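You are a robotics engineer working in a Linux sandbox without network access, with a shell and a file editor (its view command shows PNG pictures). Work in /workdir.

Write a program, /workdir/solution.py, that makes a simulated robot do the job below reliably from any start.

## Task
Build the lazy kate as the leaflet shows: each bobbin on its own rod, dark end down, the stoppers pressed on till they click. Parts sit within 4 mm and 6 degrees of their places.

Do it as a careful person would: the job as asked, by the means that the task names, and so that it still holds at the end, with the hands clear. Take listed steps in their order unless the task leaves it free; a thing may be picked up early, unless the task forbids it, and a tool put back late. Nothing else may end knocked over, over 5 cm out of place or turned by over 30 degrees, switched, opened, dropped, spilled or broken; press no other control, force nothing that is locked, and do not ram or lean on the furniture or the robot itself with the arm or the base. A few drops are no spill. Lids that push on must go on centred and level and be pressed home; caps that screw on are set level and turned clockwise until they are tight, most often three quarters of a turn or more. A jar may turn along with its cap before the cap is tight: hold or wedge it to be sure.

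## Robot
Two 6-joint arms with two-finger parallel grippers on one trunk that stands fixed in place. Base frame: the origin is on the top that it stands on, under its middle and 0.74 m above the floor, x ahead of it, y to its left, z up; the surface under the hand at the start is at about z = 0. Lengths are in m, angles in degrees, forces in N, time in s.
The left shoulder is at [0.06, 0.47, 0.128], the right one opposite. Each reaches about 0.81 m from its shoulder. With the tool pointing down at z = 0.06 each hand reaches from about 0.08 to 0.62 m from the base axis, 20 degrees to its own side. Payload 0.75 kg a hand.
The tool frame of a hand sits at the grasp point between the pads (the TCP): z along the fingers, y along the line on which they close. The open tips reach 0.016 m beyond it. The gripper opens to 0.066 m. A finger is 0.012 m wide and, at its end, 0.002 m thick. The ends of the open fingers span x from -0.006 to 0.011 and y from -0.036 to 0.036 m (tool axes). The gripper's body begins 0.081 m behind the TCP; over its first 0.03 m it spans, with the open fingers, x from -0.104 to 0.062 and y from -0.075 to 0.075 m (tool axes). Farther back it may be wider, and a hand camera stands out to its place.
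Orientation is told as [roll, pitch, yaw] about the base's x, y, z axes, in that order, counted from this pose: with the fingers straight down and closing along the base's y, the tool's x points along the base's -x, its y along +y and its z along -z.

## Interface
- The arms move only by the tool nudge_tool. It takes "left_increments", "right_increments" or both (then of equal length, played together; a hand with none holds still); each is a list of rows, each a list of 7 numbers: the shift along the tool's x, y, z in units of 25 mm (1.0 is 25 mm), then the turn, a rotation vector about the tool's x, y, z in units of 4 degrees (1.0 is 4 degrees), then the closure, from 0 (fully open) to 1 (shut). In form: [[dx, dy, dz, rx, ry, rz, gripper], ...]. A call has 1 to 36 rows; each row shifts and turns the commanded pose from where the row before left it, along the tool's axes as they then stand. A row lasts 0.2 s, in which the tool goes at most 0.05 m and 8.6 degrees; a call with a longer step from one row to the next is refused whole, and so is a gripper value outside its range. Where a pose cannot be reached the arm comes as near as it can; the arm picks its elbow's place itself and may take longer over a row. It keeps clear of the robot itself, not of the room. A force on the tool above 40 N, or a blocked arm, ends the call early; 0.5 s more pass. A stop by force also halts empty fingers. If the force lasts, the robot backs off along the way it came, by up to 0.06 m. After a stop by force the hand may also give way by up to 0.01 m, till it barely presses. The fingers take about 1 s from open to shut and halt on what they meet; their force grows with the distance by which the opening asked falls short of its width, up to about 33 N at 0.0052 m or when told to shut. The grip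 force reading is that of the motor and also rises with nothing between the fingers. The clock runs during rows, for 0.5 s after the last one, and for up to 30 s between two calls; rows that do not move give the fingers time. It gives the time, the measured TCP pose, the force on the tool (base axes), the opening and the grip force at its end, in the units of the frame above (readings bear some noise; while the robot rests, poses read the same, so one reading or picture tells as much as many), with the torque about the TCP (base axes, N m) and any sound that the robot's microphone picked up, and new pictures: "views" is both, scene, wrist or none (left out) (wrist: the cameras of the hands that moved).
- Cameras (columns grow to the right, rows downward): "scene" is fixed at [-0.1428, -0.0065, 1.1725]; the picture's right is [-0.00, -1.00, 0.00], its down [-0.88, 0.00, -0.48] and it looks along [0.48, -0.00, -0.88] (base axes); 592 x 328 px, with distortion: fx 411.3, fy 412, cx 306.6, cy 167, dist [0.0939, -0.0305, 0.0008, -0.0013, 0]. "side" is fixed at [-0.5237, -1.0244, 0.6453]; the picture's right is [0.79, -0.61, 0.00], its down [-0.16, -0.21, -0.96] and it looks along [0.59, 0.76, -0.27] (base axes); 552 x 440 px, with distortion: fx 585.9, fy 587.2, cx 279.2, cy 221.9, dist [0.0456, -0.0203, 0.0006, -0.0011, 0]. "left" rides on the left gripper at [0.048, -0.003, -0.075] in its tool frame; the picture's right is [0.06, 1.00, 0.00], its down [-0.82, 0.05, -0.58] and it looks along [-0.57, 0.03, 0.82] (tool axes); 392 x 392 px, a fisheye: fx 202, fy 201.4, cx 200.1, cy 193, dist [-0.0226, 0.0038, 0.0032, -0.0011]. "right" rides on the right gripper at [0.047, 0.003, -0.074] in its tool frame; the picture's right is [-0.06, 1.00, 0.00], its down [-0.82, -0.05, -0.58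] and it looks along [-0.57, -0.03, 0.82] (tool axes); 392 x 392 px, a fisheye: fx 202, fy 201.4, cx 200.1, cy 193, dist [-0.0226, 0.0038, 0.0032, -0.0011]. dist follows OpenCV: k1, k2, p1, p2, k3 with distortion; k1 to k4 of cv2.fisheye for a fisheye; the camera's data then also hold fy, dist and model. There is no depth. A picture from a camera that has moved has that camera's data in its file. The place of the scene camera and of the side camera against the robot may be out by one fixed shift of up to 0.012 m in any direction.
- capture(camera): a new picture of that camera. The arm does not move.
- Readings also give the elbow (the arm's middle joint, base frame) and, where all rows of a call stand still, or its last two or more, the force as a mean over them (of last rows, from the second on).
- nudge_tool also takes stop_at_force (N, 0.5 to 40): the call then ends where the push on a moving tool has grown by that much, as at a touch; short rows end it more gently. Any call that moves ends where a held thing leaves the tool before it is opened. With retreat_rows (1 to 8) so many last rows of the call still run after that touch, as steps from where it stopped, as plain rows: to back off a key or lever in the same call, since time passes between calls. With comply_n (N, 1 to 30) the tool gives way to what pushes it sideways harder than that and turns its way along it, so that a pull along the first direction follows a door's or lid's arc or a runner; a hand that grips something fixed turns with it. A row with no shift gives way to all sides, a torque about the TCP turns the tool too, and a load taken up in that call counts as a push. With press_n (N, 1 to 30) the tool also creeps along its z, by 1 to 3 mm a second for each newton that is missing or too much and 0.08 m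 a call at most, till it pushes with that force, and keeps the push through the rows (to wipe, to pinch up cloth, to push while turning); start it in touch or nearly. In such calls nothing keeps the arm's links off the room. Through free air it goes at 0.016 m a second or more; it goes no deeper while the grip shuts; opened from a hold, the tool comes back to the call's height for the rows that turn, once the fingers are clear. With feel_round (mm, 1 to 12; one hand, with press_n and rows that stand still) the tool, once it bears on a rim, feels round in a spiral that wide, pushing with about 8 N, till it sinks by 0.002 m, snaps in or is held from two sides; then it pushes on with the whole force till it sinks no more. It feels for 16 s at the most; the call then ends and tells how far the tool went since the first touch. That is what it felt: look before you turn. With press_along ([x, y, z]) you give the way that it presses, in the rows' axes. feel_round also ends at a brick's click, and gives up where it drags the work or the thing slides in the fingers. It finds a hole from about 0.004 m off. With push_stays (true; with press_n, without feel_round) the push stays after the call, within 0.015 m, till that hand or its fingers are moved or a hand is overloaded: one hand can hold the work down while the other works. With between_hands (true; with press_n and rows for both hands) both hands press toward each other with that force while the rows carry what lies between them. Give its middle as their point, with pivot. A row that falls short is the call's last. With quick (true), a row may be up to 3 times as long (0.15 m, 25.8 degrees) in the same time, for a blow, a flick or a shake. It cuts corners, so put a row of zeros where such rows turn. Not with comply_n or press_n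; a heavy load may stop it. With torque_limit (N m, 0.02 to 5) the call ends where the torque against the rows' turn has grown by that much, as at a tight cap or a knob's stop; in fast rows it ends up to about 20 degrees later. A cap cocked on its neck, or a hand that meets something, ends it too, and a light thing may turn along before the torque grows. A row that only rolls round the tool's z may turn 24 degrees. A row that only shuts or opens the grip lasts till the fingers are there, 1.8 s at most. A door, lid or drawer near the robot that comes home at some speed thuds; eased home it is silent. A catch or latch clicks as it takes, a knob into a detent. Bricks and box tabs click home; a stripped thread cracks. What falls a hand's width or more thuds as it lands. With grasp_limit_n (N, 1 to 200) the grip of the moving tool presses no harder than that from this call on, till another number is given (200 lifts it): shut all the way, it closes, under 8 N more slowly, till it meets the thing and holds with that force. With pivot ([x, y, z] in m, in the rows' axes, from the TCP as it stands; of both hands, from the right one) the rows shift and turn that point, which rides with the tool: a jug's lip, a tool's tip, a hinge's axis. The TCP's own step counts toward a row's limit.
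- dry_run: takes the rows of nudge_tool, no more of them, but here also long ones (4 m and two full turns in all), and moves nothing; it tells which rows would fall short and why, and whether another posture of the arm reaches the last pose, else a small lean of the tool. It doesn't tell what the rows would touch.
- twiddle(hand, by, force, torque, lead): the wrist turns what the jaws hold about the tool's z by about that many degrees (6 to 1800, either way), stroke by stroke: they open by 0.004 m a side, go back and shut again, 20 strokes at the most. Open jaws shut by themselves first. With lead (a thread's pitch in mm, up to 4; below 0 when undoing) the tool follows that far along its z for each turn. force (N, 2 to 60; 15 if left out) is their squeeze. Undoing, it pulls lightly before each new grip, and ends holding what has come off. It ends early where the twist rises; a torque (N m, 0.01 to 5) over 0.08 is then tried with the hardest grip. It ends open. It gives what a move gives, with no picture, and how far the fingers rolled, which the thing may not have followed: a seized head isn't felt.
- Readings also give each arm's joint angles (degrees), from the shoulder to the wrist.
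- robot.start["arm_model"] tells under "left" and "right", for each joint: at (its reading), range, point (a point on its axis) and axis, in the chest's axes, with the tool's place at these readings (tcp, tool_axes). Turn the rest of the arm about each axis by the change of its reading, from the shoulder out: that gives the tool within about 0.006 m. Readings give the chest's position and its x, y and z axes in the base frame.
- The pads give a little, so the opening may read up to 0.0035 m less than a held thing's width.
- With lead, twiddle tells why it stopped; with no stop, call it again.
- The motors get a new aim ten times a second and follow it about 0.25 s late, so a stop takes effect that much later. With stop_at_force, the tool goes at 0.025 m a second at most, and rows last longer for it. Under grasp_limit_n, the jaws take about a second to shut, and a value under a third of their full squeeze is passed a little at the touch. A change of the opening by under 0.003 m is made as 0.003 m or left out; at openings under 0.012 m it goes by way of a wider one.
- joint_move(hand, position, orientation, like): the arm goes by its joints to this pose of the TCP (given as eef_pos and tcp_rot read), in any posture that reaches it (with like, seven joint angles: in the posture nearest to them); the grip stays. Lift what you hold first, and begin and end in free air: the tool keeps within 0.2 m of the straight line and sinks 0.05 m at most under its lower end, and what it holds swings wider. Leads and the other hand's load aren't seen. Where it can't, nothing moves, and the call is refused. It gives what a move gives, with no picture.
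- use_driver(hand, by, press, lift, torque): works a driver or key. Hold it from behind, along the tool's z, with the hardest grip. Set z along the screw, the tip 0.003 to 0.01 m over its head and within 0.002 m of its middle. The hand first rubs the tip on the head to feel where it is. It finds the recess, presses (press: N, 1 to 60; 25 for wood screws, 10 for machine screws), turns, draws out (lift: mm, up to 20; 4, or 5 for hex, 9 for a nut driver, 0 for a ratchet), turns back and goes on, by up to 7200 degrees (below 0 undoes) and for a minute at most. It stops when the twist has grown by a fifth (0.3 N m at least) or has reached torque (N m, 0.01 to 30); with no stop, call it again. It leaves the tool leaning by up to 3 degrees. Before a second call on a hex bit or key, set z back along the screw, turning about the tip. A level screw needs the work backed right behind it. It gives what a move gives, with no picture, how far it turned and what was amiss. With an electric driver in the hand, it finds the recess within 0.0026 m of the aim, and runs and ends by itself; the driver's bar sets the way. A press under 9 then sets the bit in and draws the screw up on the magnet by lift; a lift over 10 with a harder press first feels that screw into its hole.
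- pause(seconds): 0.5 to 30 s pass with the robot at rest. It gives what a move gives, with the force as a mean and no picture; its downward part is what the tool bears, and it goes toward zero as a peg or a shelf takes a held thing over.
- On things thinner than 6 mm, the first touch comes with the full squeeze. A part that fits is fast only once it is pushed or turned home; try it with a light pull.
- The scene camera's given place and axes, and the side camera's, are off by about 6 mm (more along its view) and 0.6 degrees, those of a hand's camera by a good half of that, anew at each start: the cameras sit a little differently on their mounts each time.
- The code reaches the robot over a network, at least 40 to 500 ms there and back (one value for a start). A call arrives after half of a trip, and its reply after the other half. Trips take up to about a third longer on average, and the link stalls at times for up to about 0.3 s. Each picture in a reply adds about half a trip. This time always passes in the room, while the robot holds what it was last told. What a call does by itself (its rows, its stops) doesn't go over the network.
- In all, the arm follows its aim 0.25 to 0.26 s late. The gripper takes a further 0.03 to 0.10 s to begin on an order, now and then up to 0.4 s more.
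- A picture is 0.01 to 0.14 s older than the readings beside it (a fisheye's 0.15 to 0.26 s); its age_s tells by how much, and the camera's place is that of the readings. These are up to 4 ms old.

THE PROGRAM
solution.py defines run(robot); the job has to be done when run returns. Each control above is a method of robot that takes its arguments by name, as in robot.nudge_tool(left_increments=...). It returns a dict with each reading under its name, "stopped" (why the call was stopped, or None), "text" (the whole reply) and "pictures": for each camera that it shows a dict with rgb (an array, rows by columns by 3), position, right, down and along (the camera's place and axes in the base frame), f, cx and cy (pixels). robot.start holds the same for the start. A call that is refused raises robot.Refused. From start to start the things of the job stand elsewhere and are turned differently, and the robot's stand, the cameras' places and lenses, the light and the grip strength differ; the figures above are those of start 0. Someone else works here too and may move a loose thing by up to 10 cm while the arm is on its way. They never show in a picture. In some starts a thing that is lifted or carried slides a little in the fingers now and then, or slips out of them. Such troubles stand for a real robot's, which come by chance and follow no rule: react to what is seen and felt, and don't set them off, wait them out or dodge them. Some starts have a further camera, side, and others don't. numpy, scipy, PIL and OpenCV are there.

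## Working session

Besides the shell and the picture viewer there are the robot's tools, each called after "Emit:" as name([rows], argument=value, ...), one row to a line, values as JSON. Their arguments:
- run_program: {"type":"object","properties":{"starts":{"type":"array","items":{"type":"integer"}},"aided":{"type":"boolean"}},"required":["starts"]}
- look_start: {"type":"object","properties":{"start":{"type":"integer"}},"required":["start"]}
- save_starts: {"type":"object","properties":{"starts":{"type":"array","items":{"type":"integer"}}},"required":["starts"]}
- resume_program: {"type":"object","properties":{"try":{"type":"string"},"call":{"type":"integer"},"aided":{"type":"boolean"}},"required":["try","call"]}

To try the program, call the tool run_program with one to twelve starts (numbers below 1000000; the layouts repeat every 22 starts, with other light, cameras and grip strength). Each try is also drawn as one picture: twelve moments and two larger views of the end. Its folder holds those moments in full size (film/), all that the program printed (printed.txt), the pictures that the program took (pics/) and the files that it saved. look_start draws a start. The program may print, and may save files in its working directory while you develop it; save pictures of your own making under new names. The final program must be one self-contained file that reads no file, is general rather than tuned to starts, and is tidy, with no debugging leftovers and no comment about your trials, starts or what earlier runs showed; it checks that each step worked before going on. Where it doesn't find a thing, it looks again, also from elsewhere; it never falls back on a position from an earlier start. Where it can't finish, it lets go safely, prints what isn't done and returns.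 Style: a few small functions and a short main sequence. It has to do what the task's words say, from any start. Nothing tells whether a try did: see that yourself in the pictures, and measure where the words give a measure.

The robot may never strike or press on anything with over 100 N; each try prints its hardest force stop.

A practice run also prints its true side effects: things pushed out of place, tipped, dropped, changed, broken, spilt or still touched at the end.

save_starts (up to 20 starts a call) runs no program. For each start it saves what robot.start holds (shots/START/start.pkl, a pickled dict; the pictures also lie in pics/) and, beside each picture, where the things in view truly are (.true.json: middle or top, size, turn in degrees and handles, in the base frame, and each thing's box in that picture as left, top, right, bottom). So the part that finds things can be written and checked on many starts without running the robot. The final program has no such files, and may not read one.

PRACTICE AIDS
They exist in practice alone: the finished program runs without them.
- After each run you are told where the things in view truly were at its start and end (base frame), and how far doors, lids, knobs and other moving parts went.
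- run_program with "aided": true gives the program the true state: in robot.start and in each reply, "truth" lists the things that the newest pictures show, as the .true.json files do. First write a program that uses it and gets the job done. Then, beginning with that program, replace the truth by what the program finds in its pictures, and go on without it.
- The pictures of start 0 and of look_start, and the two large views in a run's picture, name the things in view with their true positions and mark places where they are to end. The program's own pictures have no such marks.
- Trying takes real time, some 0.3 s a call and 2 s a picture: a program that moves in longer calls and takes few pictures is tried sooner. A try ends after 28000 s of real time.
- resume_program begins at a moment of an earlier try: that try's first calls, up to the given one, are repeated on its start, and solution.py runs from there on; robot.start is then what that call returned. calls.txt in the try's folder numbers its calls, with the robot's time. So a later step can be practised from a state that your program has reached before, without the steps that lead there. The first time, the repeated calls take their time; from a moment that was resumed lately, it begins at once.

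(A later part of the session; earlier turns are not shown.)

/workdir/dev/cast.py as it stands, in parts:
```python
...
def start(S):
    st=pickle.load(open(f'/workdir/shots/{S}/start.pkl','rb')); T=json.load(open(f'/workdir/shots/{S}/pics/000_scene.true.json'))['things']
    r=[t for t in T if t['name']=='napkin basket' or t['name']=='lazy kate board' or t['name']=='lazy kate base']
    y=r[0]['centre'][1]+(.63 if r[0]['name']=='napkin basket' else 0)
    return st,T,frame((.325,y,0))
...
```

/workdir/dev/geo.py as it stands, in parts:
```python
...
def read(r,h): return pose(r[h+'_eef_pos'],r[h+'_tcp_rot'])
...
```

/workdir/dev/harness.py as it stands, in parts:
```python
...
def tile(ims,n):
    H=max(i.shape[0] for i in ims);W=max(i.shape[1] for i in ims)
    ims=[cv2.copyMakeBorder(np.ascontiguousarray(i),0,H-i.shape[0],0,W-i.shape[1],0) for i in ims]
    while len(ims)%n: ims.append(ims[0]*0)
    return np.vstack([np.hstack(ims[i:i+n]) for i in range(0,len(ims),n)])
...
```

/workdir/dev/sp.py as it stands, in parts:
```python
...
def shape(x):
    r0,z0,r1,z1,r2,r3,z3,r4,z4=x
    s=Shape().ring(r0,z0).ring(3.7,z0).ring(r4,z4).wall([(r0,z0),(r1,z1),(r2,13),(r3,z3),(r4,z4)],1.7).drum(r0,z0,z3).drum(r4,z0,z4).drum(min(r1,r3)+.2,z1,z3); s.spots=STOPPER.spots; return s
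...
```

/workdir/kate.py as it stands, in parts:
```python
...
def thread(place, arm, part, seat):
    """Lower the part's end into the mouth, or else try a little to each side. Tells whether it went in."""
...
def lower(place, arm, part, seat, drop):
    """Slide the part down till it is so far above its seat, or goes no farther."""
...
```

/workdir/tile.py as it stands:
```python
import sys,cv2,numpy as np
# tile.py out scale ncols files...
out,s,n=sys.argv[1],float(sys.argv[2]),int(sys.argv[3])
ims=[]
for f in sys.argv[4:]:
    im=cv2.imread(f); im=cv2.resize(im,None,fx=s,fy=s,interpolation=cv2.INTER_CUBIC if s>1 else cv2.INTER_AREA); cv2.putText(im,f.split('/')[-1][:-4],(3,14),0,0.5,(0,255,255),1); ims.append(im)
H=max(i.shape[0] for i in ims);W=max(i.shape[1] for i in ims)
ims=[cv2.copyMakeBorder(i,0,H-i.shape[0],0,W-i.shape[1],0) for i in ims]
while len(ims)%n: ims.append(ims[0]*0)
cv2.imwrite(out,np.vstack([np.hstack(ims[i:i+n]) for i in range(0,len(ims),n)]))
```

View /workdir/v/a.jpg

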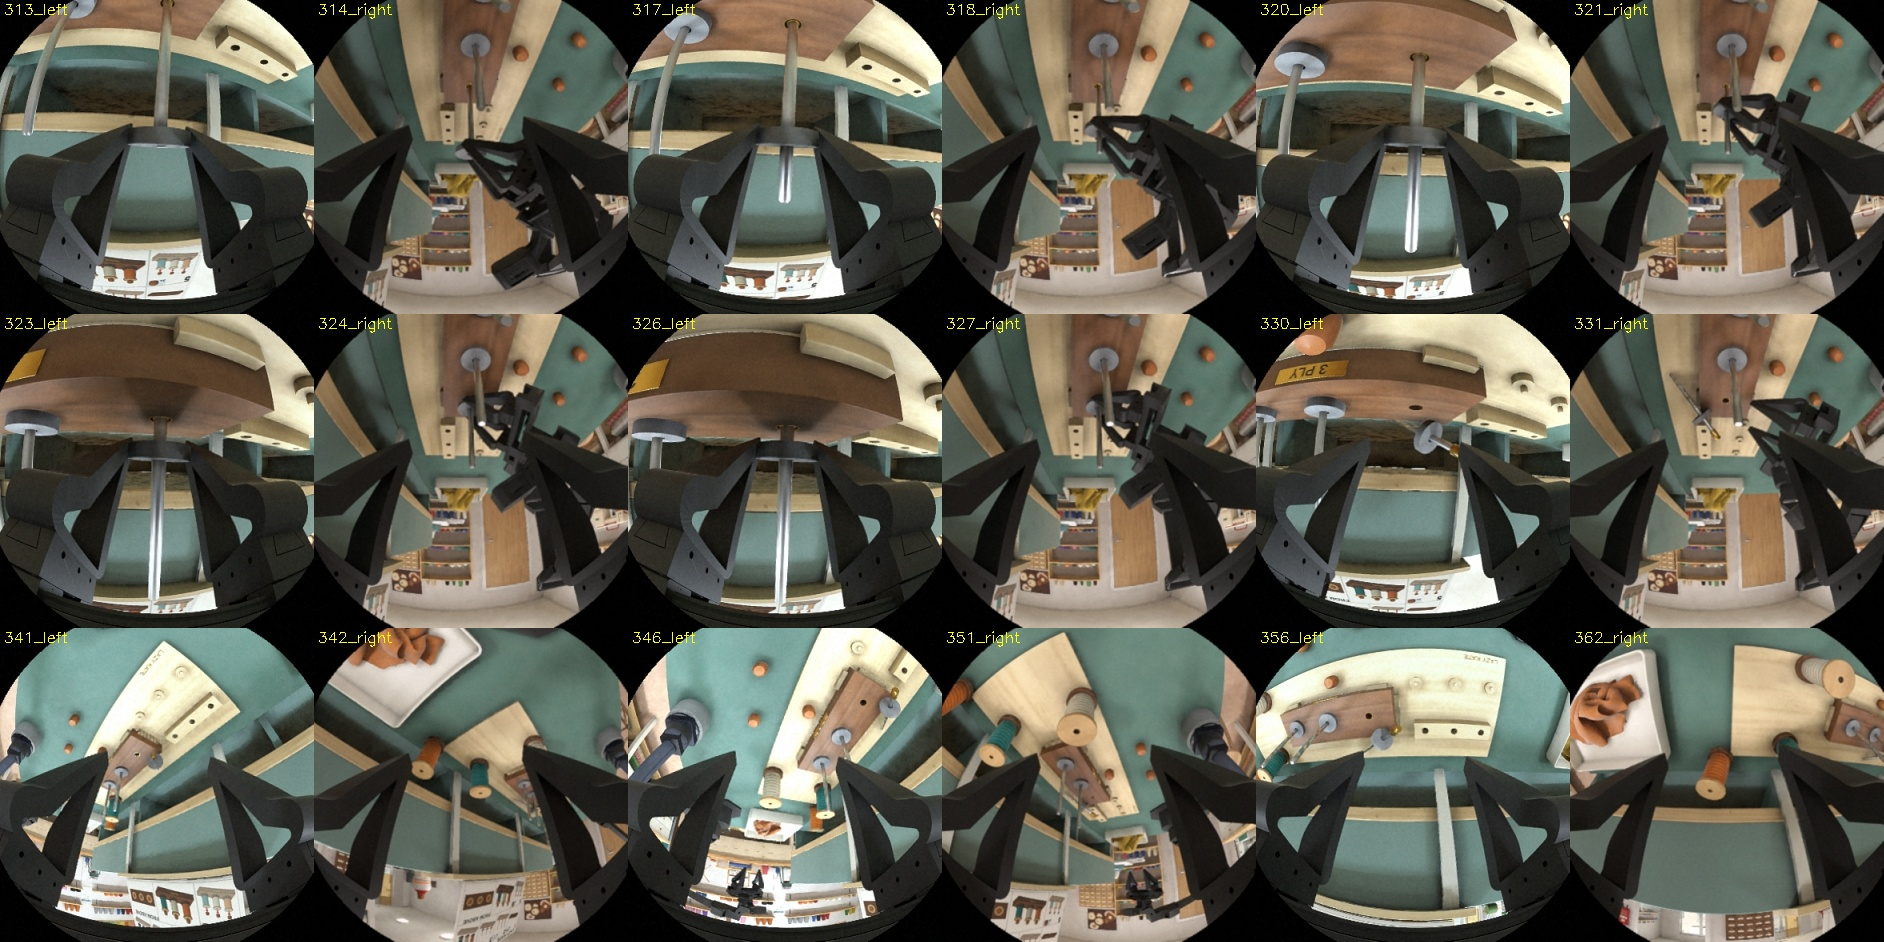

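```bash
cd /workdir; cat > solution.py <<'E'
import numpy as np
def tell(tag, r):
    T=[(t['name'][:9],np.round(np.array(t['centre'])*1e3).astype(int).tolist(),t.get('tilt')) for t in r.get('truth',[]) if ('rod' in t['name'] or 'pad' in t['name']) and t['centre'][1]>.11]
    print(tag, r.get('time'), r.get('left_eef_pos'), r.get('left_tcp_rot'), r.get('left_wrist_force'), r.get('left_grip_width'), r.get('left_gripper_force'), T)
def run(robot):
    tell('start', robot.start)
    c=1-58/66
    tell('open', robot.nudge_tool(left_increments=[[0]*6+[c]], views='both'))
    tell('wait', robot.nudge_tool(left_increments=[[0]*6+[c]], right_increments=[[0]*7], views='wrist'))
    for i in range(5):
        tell('back', robot.nudge_tool(left_increments=[[0,0,-.4,0,0,0,c]], right_increments=[[0]*7], views='wrist'))
E
```

```text
(no output)
```

Emit:
resume_program(try="027_start210", call=285, aided=true)

```text
start 210: the program ran to its end; ended at 675 s after 7 calls; force stops 0; side effects: none; picture: runs/028_start210/film.png
truly, at the start (base frame, m): steel rod middle [0.365, 0.255, 0.088], turned -90.0 degrees; felt brake pad middle [0.275, 0.24, 0.021], turned -90.0 degrees; spinning bobbin middle [0.447, -0.295, 0.054], turned -140.0 degrees; steel rod middle [0.365, 0.31, 0.088], turned -90.0 degrees; felt brake pad middle [0.275, 0.308, 0.021], turned -90.0 degrees; spinning bobbin middle [0.234, -0.132, 0.059], turned 1.0 degrees; steel rod middle [0.365, 0.365, 0.088], turned -90.0 degrees; felt brake pad middle [0.275, 0.376, 0.021], turned -90.0 degrees; spinning bobbin middle [0.401, -0.151, 0.059], turned -171.0 degrees; wooden stopper middle [0.14, 0.141, 0.013], turned 84.0 degrees; wooden stopper middle [0.152, 0.028, 0.013],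 turned -80.0 degrees; wooden stopper middle [0.249, 0.086, 0.022], turned -161.0 degrees; napkin basket middle [0.32, -0.56, 0.025], turned -90.0 degrees; yellow t-shirt middle [0.324, 0.734, 0.039], its own corners (two of the hem, then the upper outer ends) [[0.265, 0.728, 0.006], [0.306, 0.733, 0.005], [0.361, 0.636, 0.005], [0.278, 0.81, 0.005]], the middle of its top edge [0.417, 0.727, 0.005], 20% lying open; shirt basket middle [0.32, 0.732, 0.025], turned -90.0 degrees; lazy kate board middle [0.325, 0.07, 0.016], turned -90.0 degrees
truly, at the end (base frame, m): steel rod middle [0.325, -0.015, 0.092], turned -145.0 degrees; felt brake pad middle [0.325, -0.016, 0.043], turned -101.0 degrees; spinning bobbin middle [0.447, -0.295, 0.054], turned -140.0 degrees; steel rod middle [0.325, 0.07, 0.092], turned -180.0 degrees; felt brake pad middle [0.325, 0.071, 0.043], turned -103.0 degrees; spinning bobbin middle [0.234, -0.132, 0.059], turned 1.0 degrees; steel rod middle [0.325, 0.155, 0.092], turned -42.0 degrees; felt brake pad middle [0.325, 0.155, 0.043], turned 31.0 degrees; spinning bobbin middle [0.401, -0.151, 0.059], turned -171.0 degrees; wooden stopper middle [0.14, 0.141, 0.013], turned 84.0 degrees; wooden stopper middle [0.152, 0.028, 0.013], turned -80.0 degrees; wooden stopper middle [0.249, 0.086, 0.022], turned -161.0 degrees; lazy kate base middle [0.325, 0.07, 0.024], turned -90.0 degrees; lazy kate board middle [0.325, 0.07, 0.016], turned -90.0 degrees; leaflet middle [0.529, 0.08, 0.473], turned -90.0 degrees; weaving frame board middle [0.195, 0.07, -0.287], turned -90.0 degrees
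start 665.6 [0.3242, 0.1533, 0.0627] [4.7, -56.0, 2.9] [-0.6, 0.2, 1.3] 0.0333 6.3 [('steel rod', [325, 155, 92], 0), ('felt brak', [325, 156, 54], 1)]
open 667.1 [0.3243, 0.1532, 0.0617] [4.5, -55.8, 3.0] [-0.5, 1.5, 0.7] 0.0583 0.1 [('steel rod', [325, 155, 92], 0), ('felt brak', [325, 155, 43], 0)]
wait 668.4 [0.3243, 0.1532, 0.0616] [4.6, -55.8, 3.0] [-1.0, 0.4, 0.8] 0.0583 0.0 [('steel rod', [325, 155, 92], 0), ('felt brak', [325, 155, 43], 0)]
back 669.7 [0.3181, 0.1532, 0.0605] [5.7, -55.4, 2.1] [1.1, -3.2, -1.7] 0.0583 0.0 [('steel rod', [325, 155, 92], 0), ('felt brak', [325, 155, 43], 0)]
back 671.0 [0.3092, 0.152, 0.067] [6.0, -55.5, 1.8] [1.1, -4.5, -1.6] 0.0583 0.1 [('steel rod', [325, 155, 92], 0), ('felt brak', [325, 155, 43], 0)]
back 672.3 [0.3017, 0.1514, 0.0717] [6.2, -55.7, 1.5] [1.3, -4.1, -2.6] 0.0583 0.1 [('steel rod', [325, 155, 92], 0), ('felt brak', [325, 155, 43], 0)]
back 673.6 [0.2931, 0.1507, 0.0764] [6.5, -55.7, 1.3] [1.6, -0.9, -1.7] 0.0583 0.1 [('steel rod', [325, 155, 92], 0), ('felt brak', [325, 155, 43], 0)]
back 674.9 [0.2844, 0.1503, 0.0802] [6.9, -55.7, 0.9] [0.3, -0.6, -3.1] 0.0583 0.2 [('steel rod', [325, 155, 92], 0), ('felt brak', [325, 155, 43], 0)]
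```

```bash
cd /workdir; cat > solution.py <<'E'
import numpy as np
def tell(tag, r):
    T=[(t['name'][:9],np.round(np.array(t['centre'])*1e3).astype(int).tolist(),t.get('tilt')) for t in r.get('truth',[]) if ('rod' in t['name'] or 'pad' in t['name']) and t['centre'][1]>.11]
    print(tag, r.get('time'), r.get('left_eef_pos'), r.get('left_tcp_rot'), r.get('left_wrist_force'), r.get('left_grip_width'), r.get('left_gripper_force'), r.get('heard'), T)
def run(robot):
    tell('start', robot.start)
    print([l for l in robot.start['text'].split('\n') if not l.startswith(('left_','right_','chest'))][:6])
    c=1-58/66
    tell('wait', robot.nudge_tool(left_increments=[[0]*6+[c]], right_increments=[[0]*7], views='both'))
E
```

```text
(no output)
```

Emit:
resume_program(try="027_start210", call=286, aided=true)

```text
start 210: the program ran to its end; ended at 669 s after 1 calls; force stops 0; side effects: none; picture: runs/029_start210/film.png
truly, at the start (base frame, m): steel rod middle [0.365, 0.255, 0.088], turned -90.0 degrees; felt brake pad middle [0.275, 0.24, 0.021], turned -90.0 degrees; spinning bobbin middle [0.447, -0.295, 0.054], turned -140.0 degrees; steel rod middle [0.365, 0.31, 0.088], turned -90.0 degrees; felt brake pad middle [0.275, 0.308, 0.021], turned -90.0 degrees; spinning bobbin middle [0.234, -0.132, 0.059], turned 1.0 degrees; steel rod middle [0.365, 0.365, 0.088], turned -90.0 degrees; felt brake pad middle [0.275, 0.376, 0.021], turned -90.0 degrees; spinning bobbin middle [0.401, -0.151, 0.059], turned -171.0 degrees; wooden stopper middle [0.14, 0.141, 0.013], turned 84.0 degrees; wooden stopper middle [0.152, 0.028, 0.013], turned -80.0 degrees; wooden stopper middle [0.249, 0.086, 0.022], turned -161.0 degrees;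 napkin basket middle [0.32, -0.56, 0.025], turned -90.0 degrees; yellow t-shirt middle [0.324, 0.734, 0.039], its own corners (two of the hem, then the upper outer ends) [[0.265, 0.728, 0.006], [0.306, 0.733, 0.005], [0.361, 0.636, 0.005], [0.278, 0.81, 0.005]], the middle of its top edge [0.417, 0.727, 0.005], 20% lying open; shirt basket middle [0.32, 0.732, 0.025], turned -90.0 degrees; lazy kate board middle [0.325, 0.07, 0.016], turned -90.0 degrees
truly, at the end (base frame, m): steel rod middle [0.325, -0.015, 0.092], turned -145.0 degrees; felt brake pad middle [0.324, -0.015, 0.043], turned -102.0 degrees; spinning bobbin middle [0.447, -0.295, 0.054], turned -140.0 degrees; steel rod middle [0.325, 0.07, 0.092], turned -180.0 degrees; felt brake pad middle [0.324, 0.071, 0.043], turned -103.0 degrees; spinning bobbin middle [0.234, -0.132, 0.059], turned 1.0 degrees; steel rod middle [0.378, 0.164, 0.046], turned 139.0 degrees; felt brake pad middle [0.365, 0.178, 0.057], turned 94.0 degrees; spinning bobbin middle [0.401, -0.151, 0.059], turned -171.0 degrees; wooden stopper middle [0.14, 0.141, 0.013], turned 84.0 degrees; wooden stopper middle [0.152, 0.028, 0.013], turned -80.0 degrees; wooden stopper middle [0.249, 0.086, 0.022], turned -161.0 degrees; lazy kate board middle [0.325, 0.07, 0.016], turned -90.0 degrees; lazy kate base middle [0.325, 0.07, 0.024], turned -90.0 degrees; leaflet middle [0.529, 0.08, 0.473], turned -90.0 degrees; weaving frame board middle [0.195, 0.07, -0.287], turned -90.0 degrees
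start 667.8 [0.3241, 0.1534, 0.0615] [4.5, -55.7, 3.1] [-1.0, 1.6, 1.0] 0.0583 0.1 thud, thud, thud, thud [('steel rod', [358, 192, 69], 44), ('felt brak', [349, 205, 52], 32)]
['time: 667.8', "left joints allow a turn about the tool's z of: [300.0, -40.0]", 'heard: thud, thud, thud, thud']
wait 668.8 [0.3241, 0.1534, 0.0614] [4.6, -55.7, 3.0] [-1.0, 0.3, 0.6] 0.0583 0.0 None [('steel rod', [378, 164, 46], 117), ('felt brak', [365, 178, 57], 117)]
```

```bash
cd /workdir; cat > solution.py <<'E'
import numpy as np
def tell(tag, r):
    T=[(t['name'][:3],np.round(np.array(t['centre'])*1e3).astype(int).tolist(),t.get('tilt')) for t in r.get('truth',[]) if ('rod' in t['name'] or 'pad' in t['name']) and t['centre'][1]>.11]
    print(tag, r.get('time'), r.get('left_wrist_force'), r.get('left_grip_width'), r.get('left_gripper_force'), r.get('heard'), T)
def run(robot):
    tell('start', robot.start)
    for i in range(4):
        tell('hold', robot.nudge_tool(left_increments=[[0]*6+[1]], views='wrist'))
    c=1-58/66
    tell('open', robot.nudge_tool(left_increments=[[0]*6+[c]], views='wrist'))
E
```

```text
(no output)
```

Emit:
resume_program(try="027_start210", call=285, aided=true)

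```text
start 210: the program ran to its end; ended at 672 s after 5 calls; force stops 0; side effects: none; picture: runs/030_start210/film.png
truly, at the start (base frame, m): steel rod middle [0.365, 0.255, 0.088], turned -90.0 degrees; felt brake pad middle [0.275, 0.24, 0.021], turned -90.0 degrees; spinning bobbin middle [0.447, -0.295, 0.054], turned -140.0 degrees; steel rod middle [0.365, 0.31, 0.088], turned -90.0 degrees; felt brake pad middle [0.275, 0.308, 0.021], turned -90.0 degrees; spinning bobbin middle [0.234, -0.132, 0.059], turned 1.0 degrees; steel rod middle [0.365, 0.365, 0.088], turned -90.0 degrees; felt brake pad middle [0.275, 0.376, 0.021], turned -90.0 degrees; spinning bobbin middle [0.401, -0.151, 0.059], turned -171.0 degrees; wooden stopper middle [0.14, 0.141, 0.013], turned 84.0 degrees; wooden stopper middle [0.152, 0.028, 0.013], turned -80.0 degrees; wooden stopper middle [0.249, 0.086, 0.022], turned -161.0 degrees; napkin basket middle [0.32, -0.56, 0.025], turned -90.0 degrees; yellow t-shirt middle [0.324, 0.734, 0.039], its own corners (two of the hem, then the upper outer ends) [[0.265, 0.728, 0.006], [0.306, 0.733, 0.005], [0.361, 0.636, 0.005], [0.278, 0.81, 0.005]], the middle of its top edge [0.417, 0.727, 0.005], 20% lying open; shirt basket middle [0.32, 0.732, 0.025], turned -90.0 degrees; lazy kate board middle [0.325, 0.07, 0.016], turned -90.0 degrees
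truly, at the end (base frame, m): steel rod middle [0.325, -0.015, 0.092], turned -145.0 degrees; felt brake pad middle [0.325, -0.016, 0.043], turned -101.0 degrees; spinning bobbin middle [0.447, -0.295, 0.054], turned -140.0 degrees; steel rod middle [0.325, 0.07, 0.092], turned -180.0 degrees; felt brake pad middle [0.325, 0.071, 0.043], turned -103.0 degrees; spinning bobbin middle [0.234, -0.132, 0.059], turned 1.0 degrees; steel rod middle [0.325, 0.155, 0.092], turned -42.0 degrees; felt brake pad middle [0.325, 0.156, 0.043], turned 31.0 degrees; spinning bobbin middle [0.401, -0.151, 0.059], turned -171.0 degrees; wooden stopper middle [0.14, 0.141, 0.013], turned 84.0 degrees; wooden stopper middle [0.152, 0.028, 0.013], turned -80.0 degrees; wooden stopper middle [0.249, 0.086, 0.022], turned -161.0 degrees; lazy kate board middle [0.325, 0.07, 0.016], turned -90.0 degrees; lazy kate base middle [0.325, 0.07, 0.024], turned -90.0 degrees; leaflet middle [0.529, 0.08, 0.473], turned -90.0 degrees; weaving frame board middle [0.195, 0.07, -0.287], turned -90.0 degrees
start 665.6 [-0.6, 0.2, 1.3] 0.0333 6.3 None [('ste', [325, 155, 92], 0), ('fel', [325, 156, 54], 1)]
hold 666.7 [-0.6, -1.1, 0.9] 0.0333 6.0 None [('ste', [325, 155, 92], 0), ('fel', [325, 156, 54], 1)]
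hold 667.9 [-0.3, -0.8, 1.4] 0.0333 6.1 None [('ste', [325, 156, 92], 1), ('fel', [325, 156, 53], 1)]
hold 669.0 [-0.5, 0.2, 1.6] 0.0333 6.4 None [('ste', [325, 156, 92], 1), ('fel', [325, 156, 53], 1)]
hold 670.1 [0.0, 0.6, 0.1] 0.0333 6.0 None [('ste', [324, 156, 92], 1), ('fel', [325, 156, 53], 1)]
open 671.8 [0.6, -0.2, 0.7] 0.0583 0.2 None [('ste', [325, 155, 92], 0), ('fel', [325, 156, 43], 0)]
```

```bash
cd /workdir; cp kate_027.py solution.py
ls runs/027_start208/pics | grep png | tr '\n' ' ' | sed 's/\.png//g; s/_left/l/g; s/_right/r/g; s/_scene/s/g' | cut -c1500-; cd runs/027_start208/pics; F=$(ls *_left.png *_right.png | sort | tail -8); python3 /workdir/tile.py /workdir/v/a.jpg 1.2 4 $F
```

```text
53l 654r 656l 657r 659l 660r 663l 664r 666s 671l 673l 675l 681s 684l 686l 688l 691l 698l 699r 701l 702r 704l 705r 707l 708r 710l 711r 715l 716r 717s 724l 726l 728l 739l 744r 750l 751r 752s 755l 760r 765l 770r 775l 776r 777s 780l 785r 790l 795r 800l 801r 802s 805l 810r 815l 820r 825l 826r 827s 830l 835r 840l 845r 850l 851r 852s 855l 860r 865l 870r 875l 876r 877s 880l 885r 890l 895r 900l 901r 902s 905l 910r 915l 920r 925l 926r 927s 930l 935r 940l 945r 950l 951r 952s 955l 960r 965l 970r 975l 976r 977s 980l 985r 990l 995r 
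```

View /workdir/v/a.jpg

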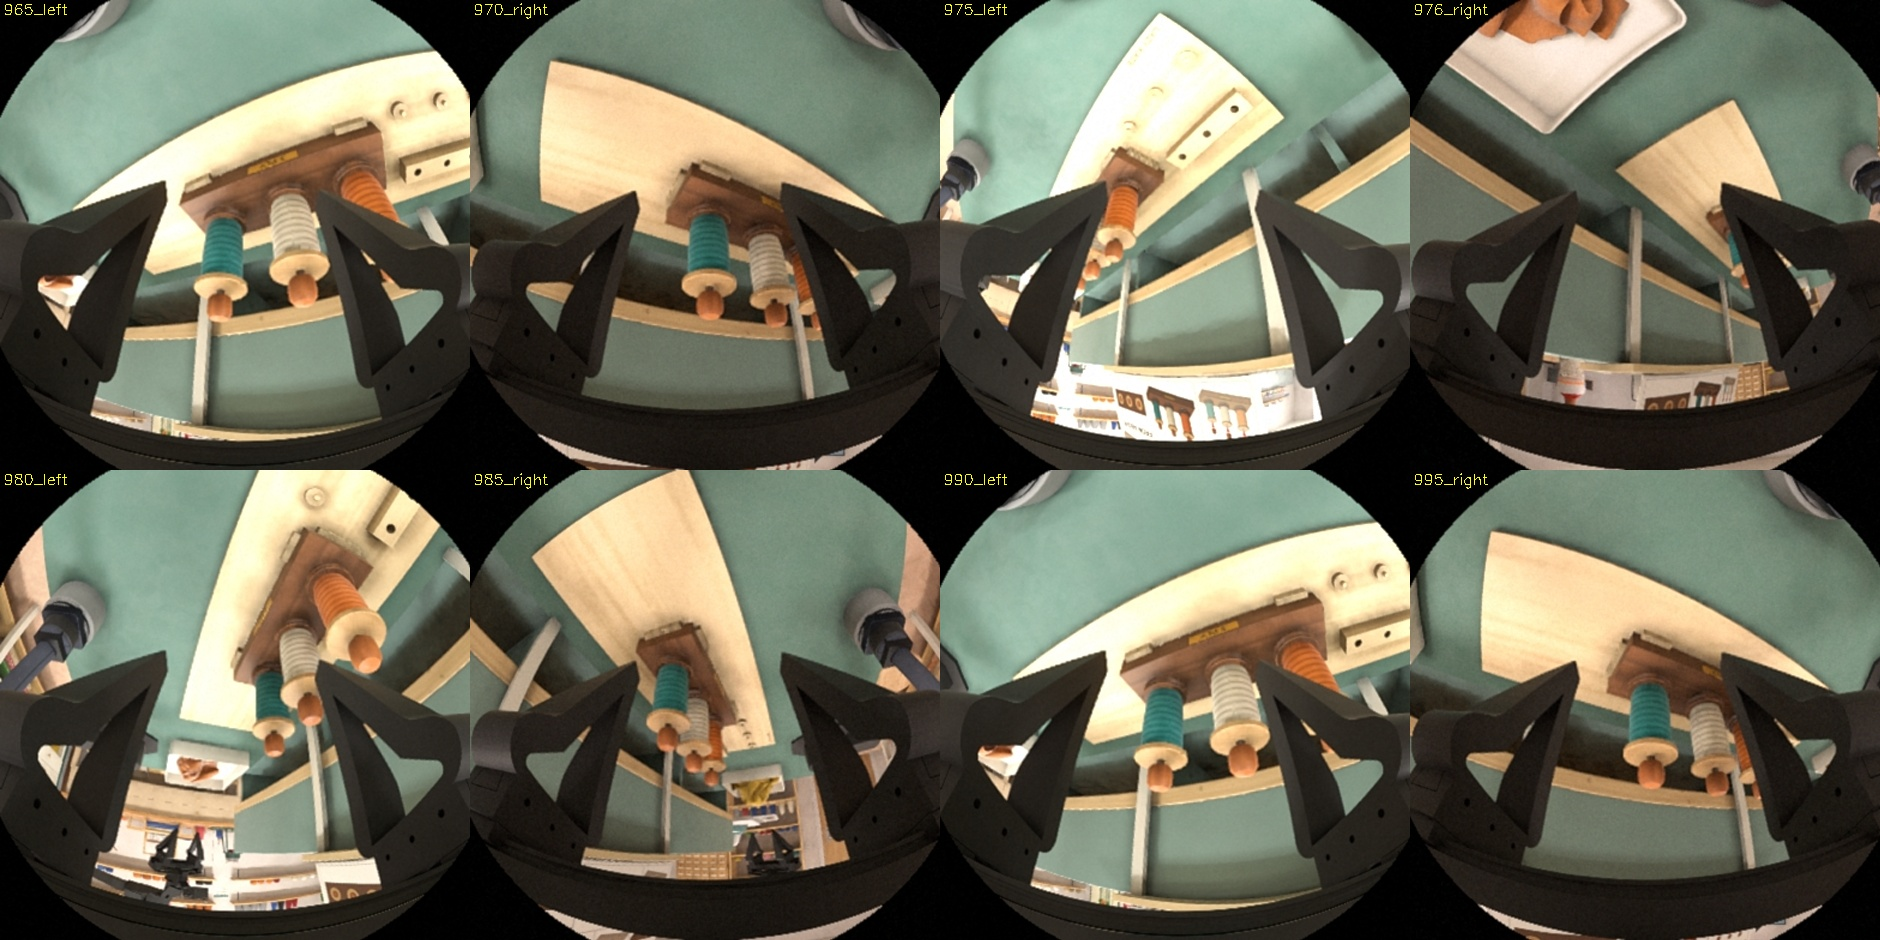

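```bash
cd /workdir; for s in 209 207 216; do echo == $s; ls runs/027_start$s/pics | grep png | tr '\n' ' ' | sed 's/\.png//g; s/_left/l/g; s/_right/r/g; s/_scene/s/g' | python3 -c "
import sys,re
t=sys.stdin.read().split(); print(' '.join(t[-40:])); print('pauses', [l.split()[0] for l in open('runs/027_start$s/calls.txt') if 'pause' in l])"; done; grep pause runs/027_start208/calls.txt | head -8 | tr '\n' ' '
```

```text
== 209
617l 619l 621l 626s 629l 631l 633l 636l 642l 643r 645l 646r 648l 649r 651l 652r 654l 655r 658l 659r 660s 666l 668l 670l 680l 685r 690l 691r 692s 695l 700r 705l 710r 715l 716r 717s 720l 725r 730l 735r
pauses ['6', '7', '641', '642', '666', '667', '691', '692']
== 207
605r 607l 608r 610l 611r 615l 616r 617s 622l 624l 626l 633s 638r 640r 642r 645r 651l 652r 654l 655r 657l 658r 660l 661r 664l 665r 667l 668r 670l 671r 673l 674r 677l 678r 679s 685l 687l 689l 700l 705r
pauses ['4', '5', '394', '395', '660', '661']
== 216
679r 681l 682r 684l 685r 688l 689r 690s 695l 697l 699l 704s 709r 711r 713r 716r 722l 723r 725l 726r 728l 729r 731l 732r 734l 735r 737l 738r 741l 742r 744l 745r 748l 749r 750s 756l 758l 760l 771l 776r
pauses ['6', '7', '201', '204', '730', '731']
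6 15.5 s pause 7 17.6 s pause 357 724.6 s pause 358 726.7 s pause 696 1417.8 s pause 697 1419.9 s pause 721 1474.1 s pause 722 1476.2 s pause 
```

```bash
cd /workdir; cat > dev/around.py <<'E'
"""around.py RUNDIR CALL BEFORE AFTER: tile the pictures around a call (picture numbers drift from call numbers, so go by time)"""
import sys,glob,json,subprocess,os
d,call,b,a=sys.argv[1],int(sys.argv[2]),int(sys.argv[3]),int(sys.argv[4])
calls=[l.split() for l in open(f'/workdir/runs/{d}/calls.txt')]
pics=sorted(p for p in glob.glob(f'/workdir/runs/{d}/pics/*.png') if not os.path.basename(p).startswith('000'))
# every pause and joint_move is followed by known patterns; count pictures up to this call by the gaps of about one second
n=0
for prev,c in zip([['0','0']]+calls,calls[:call]):
    dt=float(c[1])-float(prev[1])
    n+= c[3]=='capture' or (c[3]=='nudge_tool' and dt<1.45)
F=pics[max(0,n-b):n+a]; print([os.path.basename(f)[:-4] for f in F])
subprocess.run(['python3','/workdir/tile.py',sys.argv[5] if len(sys.argv)>5 else '/workdir/v/a.jpg','0.75','5',*F])
E
python3 dev/around.py 027_start207 394 6 4 v/a.jpg; python3 dev/around.py 027_start208 357 6 4 v/b.jpg; python3 - <<'E'
import cv2,numpy as np
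a,b=cv2.imread('/workdir/v/a.jpg'),cv2.imread('/workdir/v/b.jpg'); W=max(a.shape[1],b.shape[1])
cv2.imwrite('/workdir/v/a.jpg',cv2.resize(np.vstack([cv2.copyMakeBorder(i,0,0,0,W-i.shape[1],0) for i in (a,b)]),None,fx=.85,fy=.85))
E
```

```text
['431_right', '432_scene', '437_right', '444_left', '445_right', '446_scene', '449_left', '454_right', '457_scene', '460_right']
['376_right', '378_left', '379_right', '381_left', '382_right', '385_left', '386_right', '388_left', '389_right', '391_left']
```

View /workdir/v/a.jpg

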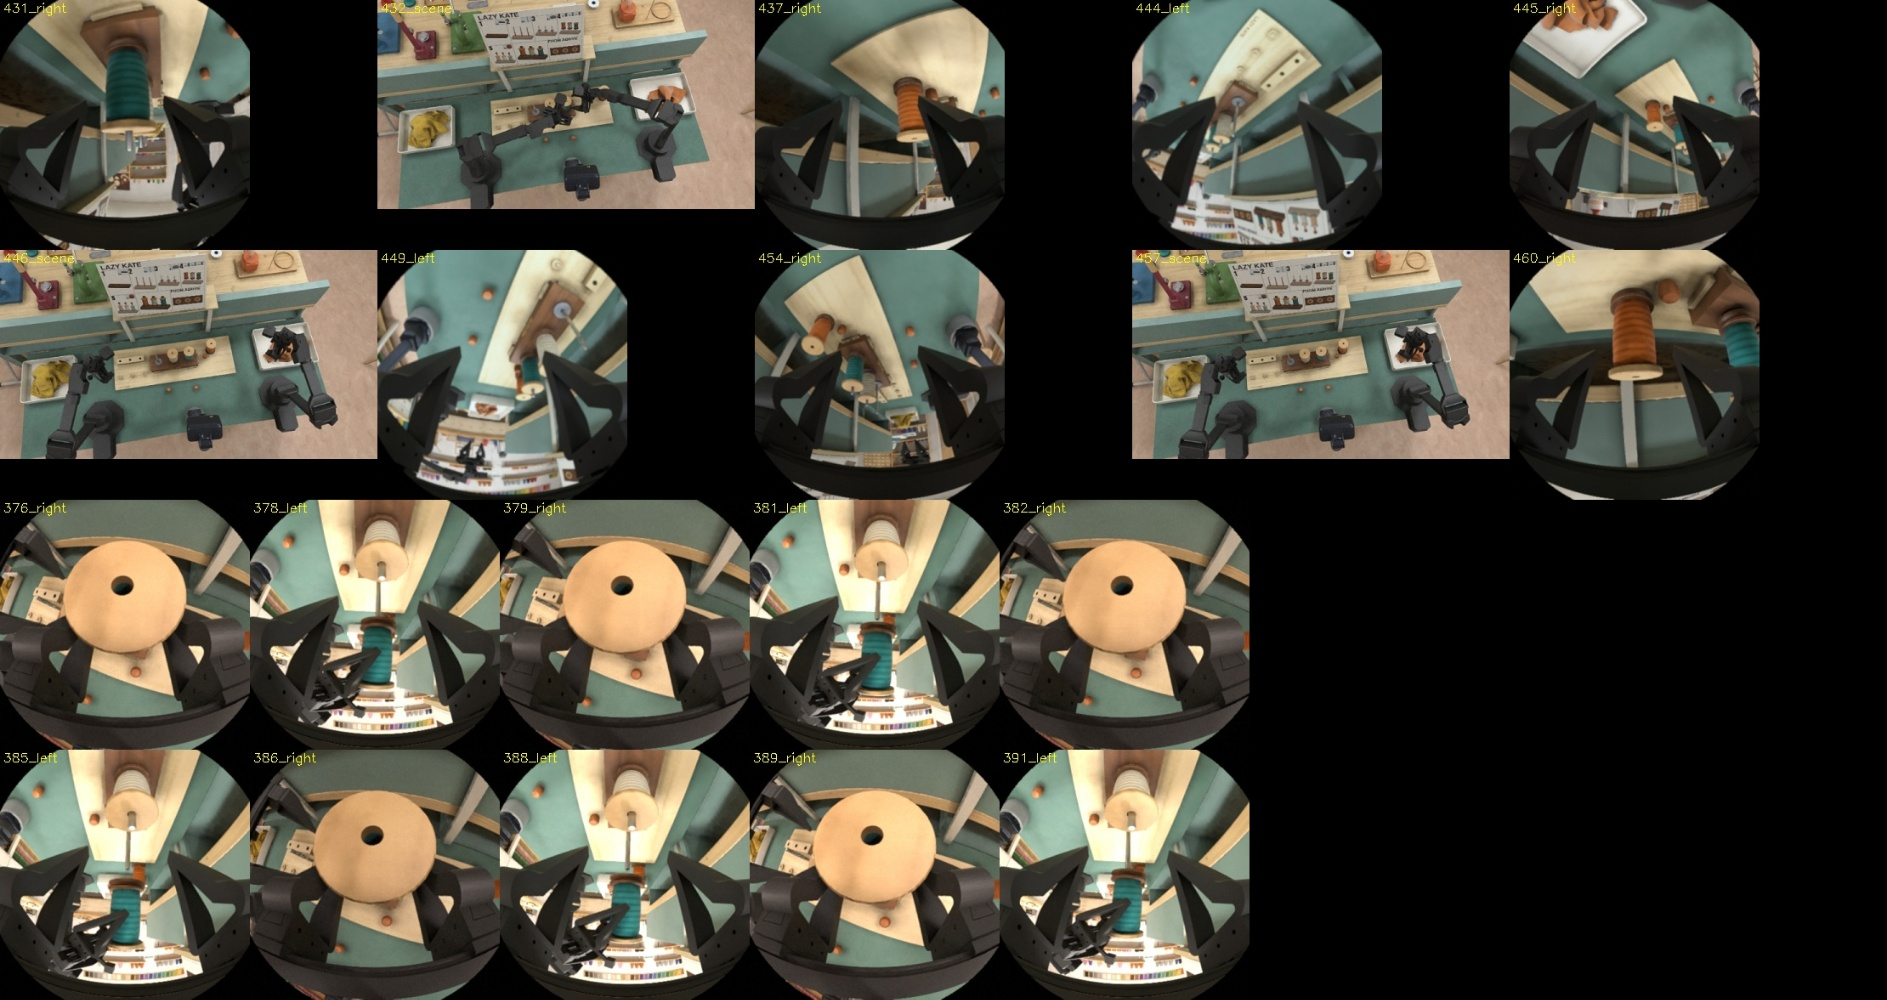

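```bash
cd /workdir; python3 dev/around.py 027_start208 357 20 -5 v/a.jpg; sed -n 340,362p runs/027_start208/calls.txt | awk '{printf "%s:%s%s ", $1,$2,substr($4,1,1)}'
```

```text
['344_left', '345_right', '348_left', '349_right', '350_scene', '355_right', '357_right', '359_right', '363_right', '369_left', '370_right', '372_left', '373_right', '375_left', '376_right']
340:692.6n 341:697.0n 342:697.8n 343:698.6n 344:702.9n 345:703.7n 346:704.5n 347:707.1n 348:707.9n 349:708.7n 350:712.5n 351:713.3n 352:714.1n 353:717.4n 354:720.0n 355:720.8n 356:721.7n 357:724.6p 358:726.7p 359:727.5j 360:732.9n 361:733.7j 362:741.5n 
```

View /workdir/v/a.jpg

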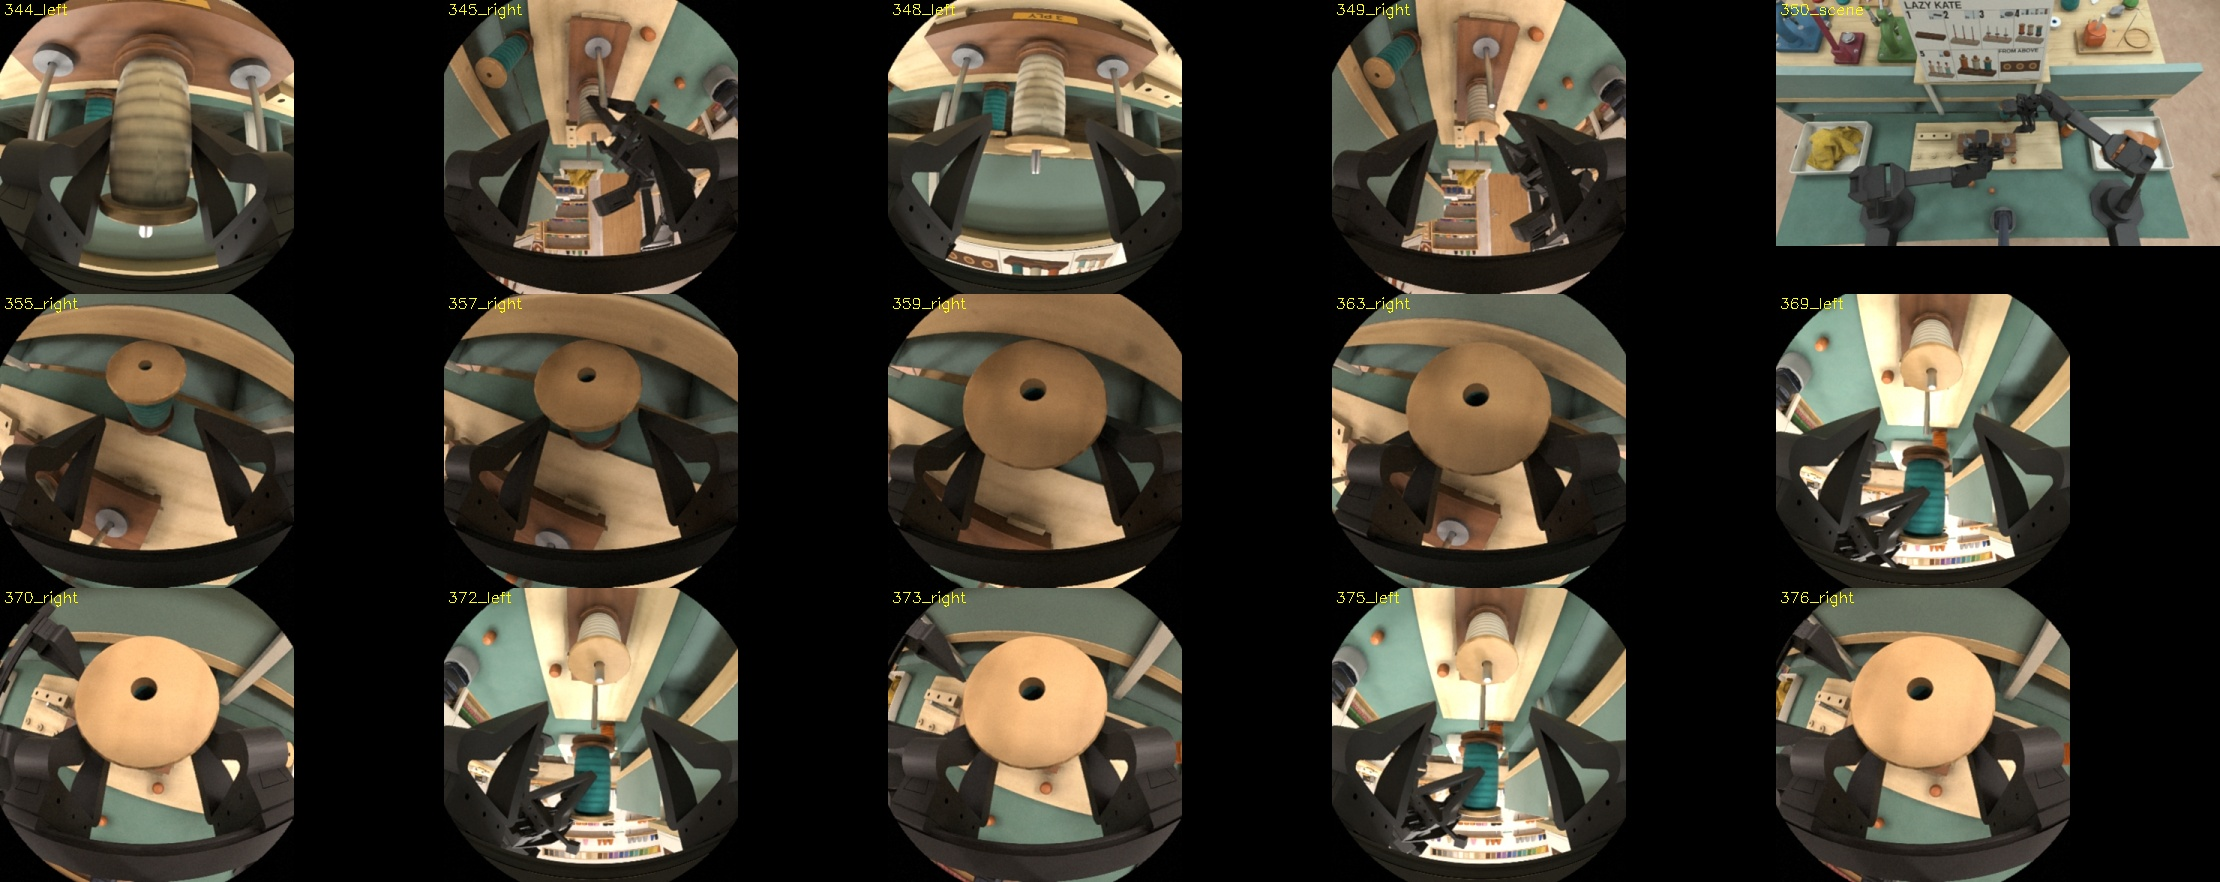

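```bash
cd /workdir; python3 dev/around.py 027_start208 357 -3 13 v/a.jpg
```

```text
['391_left', '392_right', '394_left', '395_right', '398_left', '399_right', '408_left', '409_right', '410_scene', '413_left']
```

View /workdir/v/a.jpg

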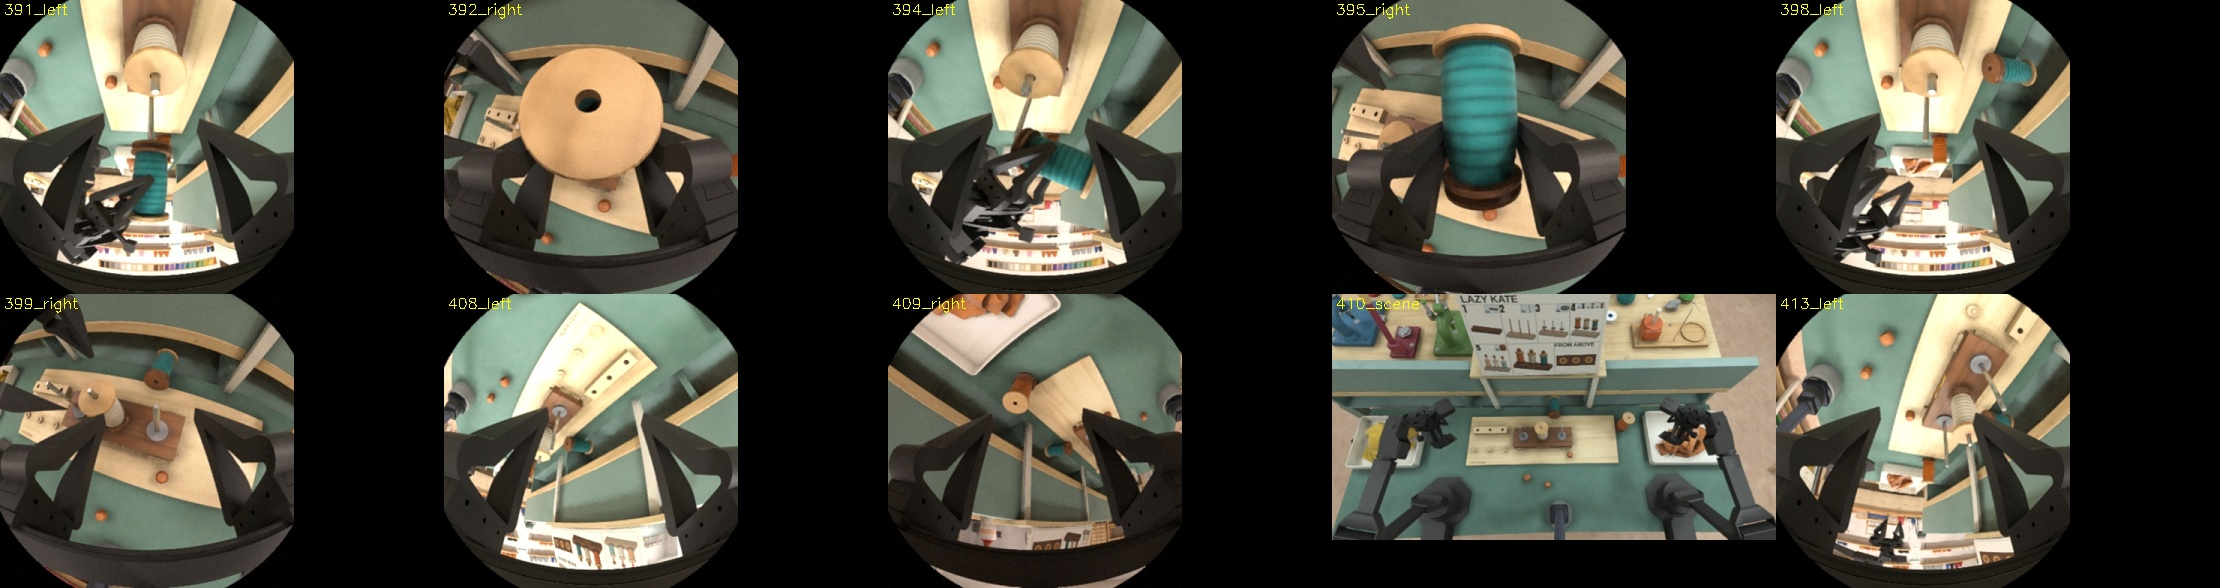

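```bash
cd /workdir
sed -n 318,357p runs/027_start208/calls.txt | awk '{printf "%s:%s%s ", $1,$2,substr($4,1,1)}'; cd runs/027_start208/pics; python3 - <<'E'
import cv2,numpy as np
ims=[]
for n in (369,372,375,378,381,385,388,391):
    im=cv2.imread(f'{n}_left.png')[130:300,150:260]; im=cv2.resize(im,None,fx=2.1,fy=2.1,interpolation=cv2.INTER_CUBIC); cv2.putText(im,str(n),(3,14),0,.5,(0,0,255),1); ims.append(im)
cv2.imwrite('/workdir/v/a.jpg',np.hstack(ims))
E
cd /workdir; cat > solution.py <<'E'
import numpy as np
def tell(tag, r):
    T=[(t['name'][:3],np.round(np.array(t['centre'])*1e3).astype(int).tolist(),t.get('tilt'),t.get('foot_top_z')) for t in r.get('truth',[]) if ('rod' in t['name'] or 'bobbin' in t['name']) and abs(t['centre'][1]+.015)<.03]
    print(tag, r.get('time'), r.get('right_eef_pos'), r.get('right_tcp_rot'), r.get('right_wrist_force'), r.get('right_grip_width'), r.get('heard'), T)
    print([t for t in r.get('truth',[]) if 'bobbin' in t['name'] and t['centre'][2]>.15])
def run(robot):
    tell('start', robot.start)
E
```

```text
318:652.4n 319:654.3n 320:656.7n 321:659.3n 322:660.1n 323:661.2j 324:665.2n 325:666.2j 326:671.0n 327:671.8n 328:672.8n 329:677.2n 330:678.0n 331:678.9n 332:683.0n 333:683.8n 334:684.7n 335:687.5n 336:688.3n 337:689.1n 338:690.9n 339:691.7n 340:692.6n 341:697.0n 342:697.8n 343:698.6n 344:702.9n 345:703.7n 346:704.5n 347:707.1n 348:707.9n 349:708.7n 350:712.5n 351:713.3n 352:714.1n 353:717.4n 354:720.0n 355:720.8n 356:721.7n 357:724.6p 
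```

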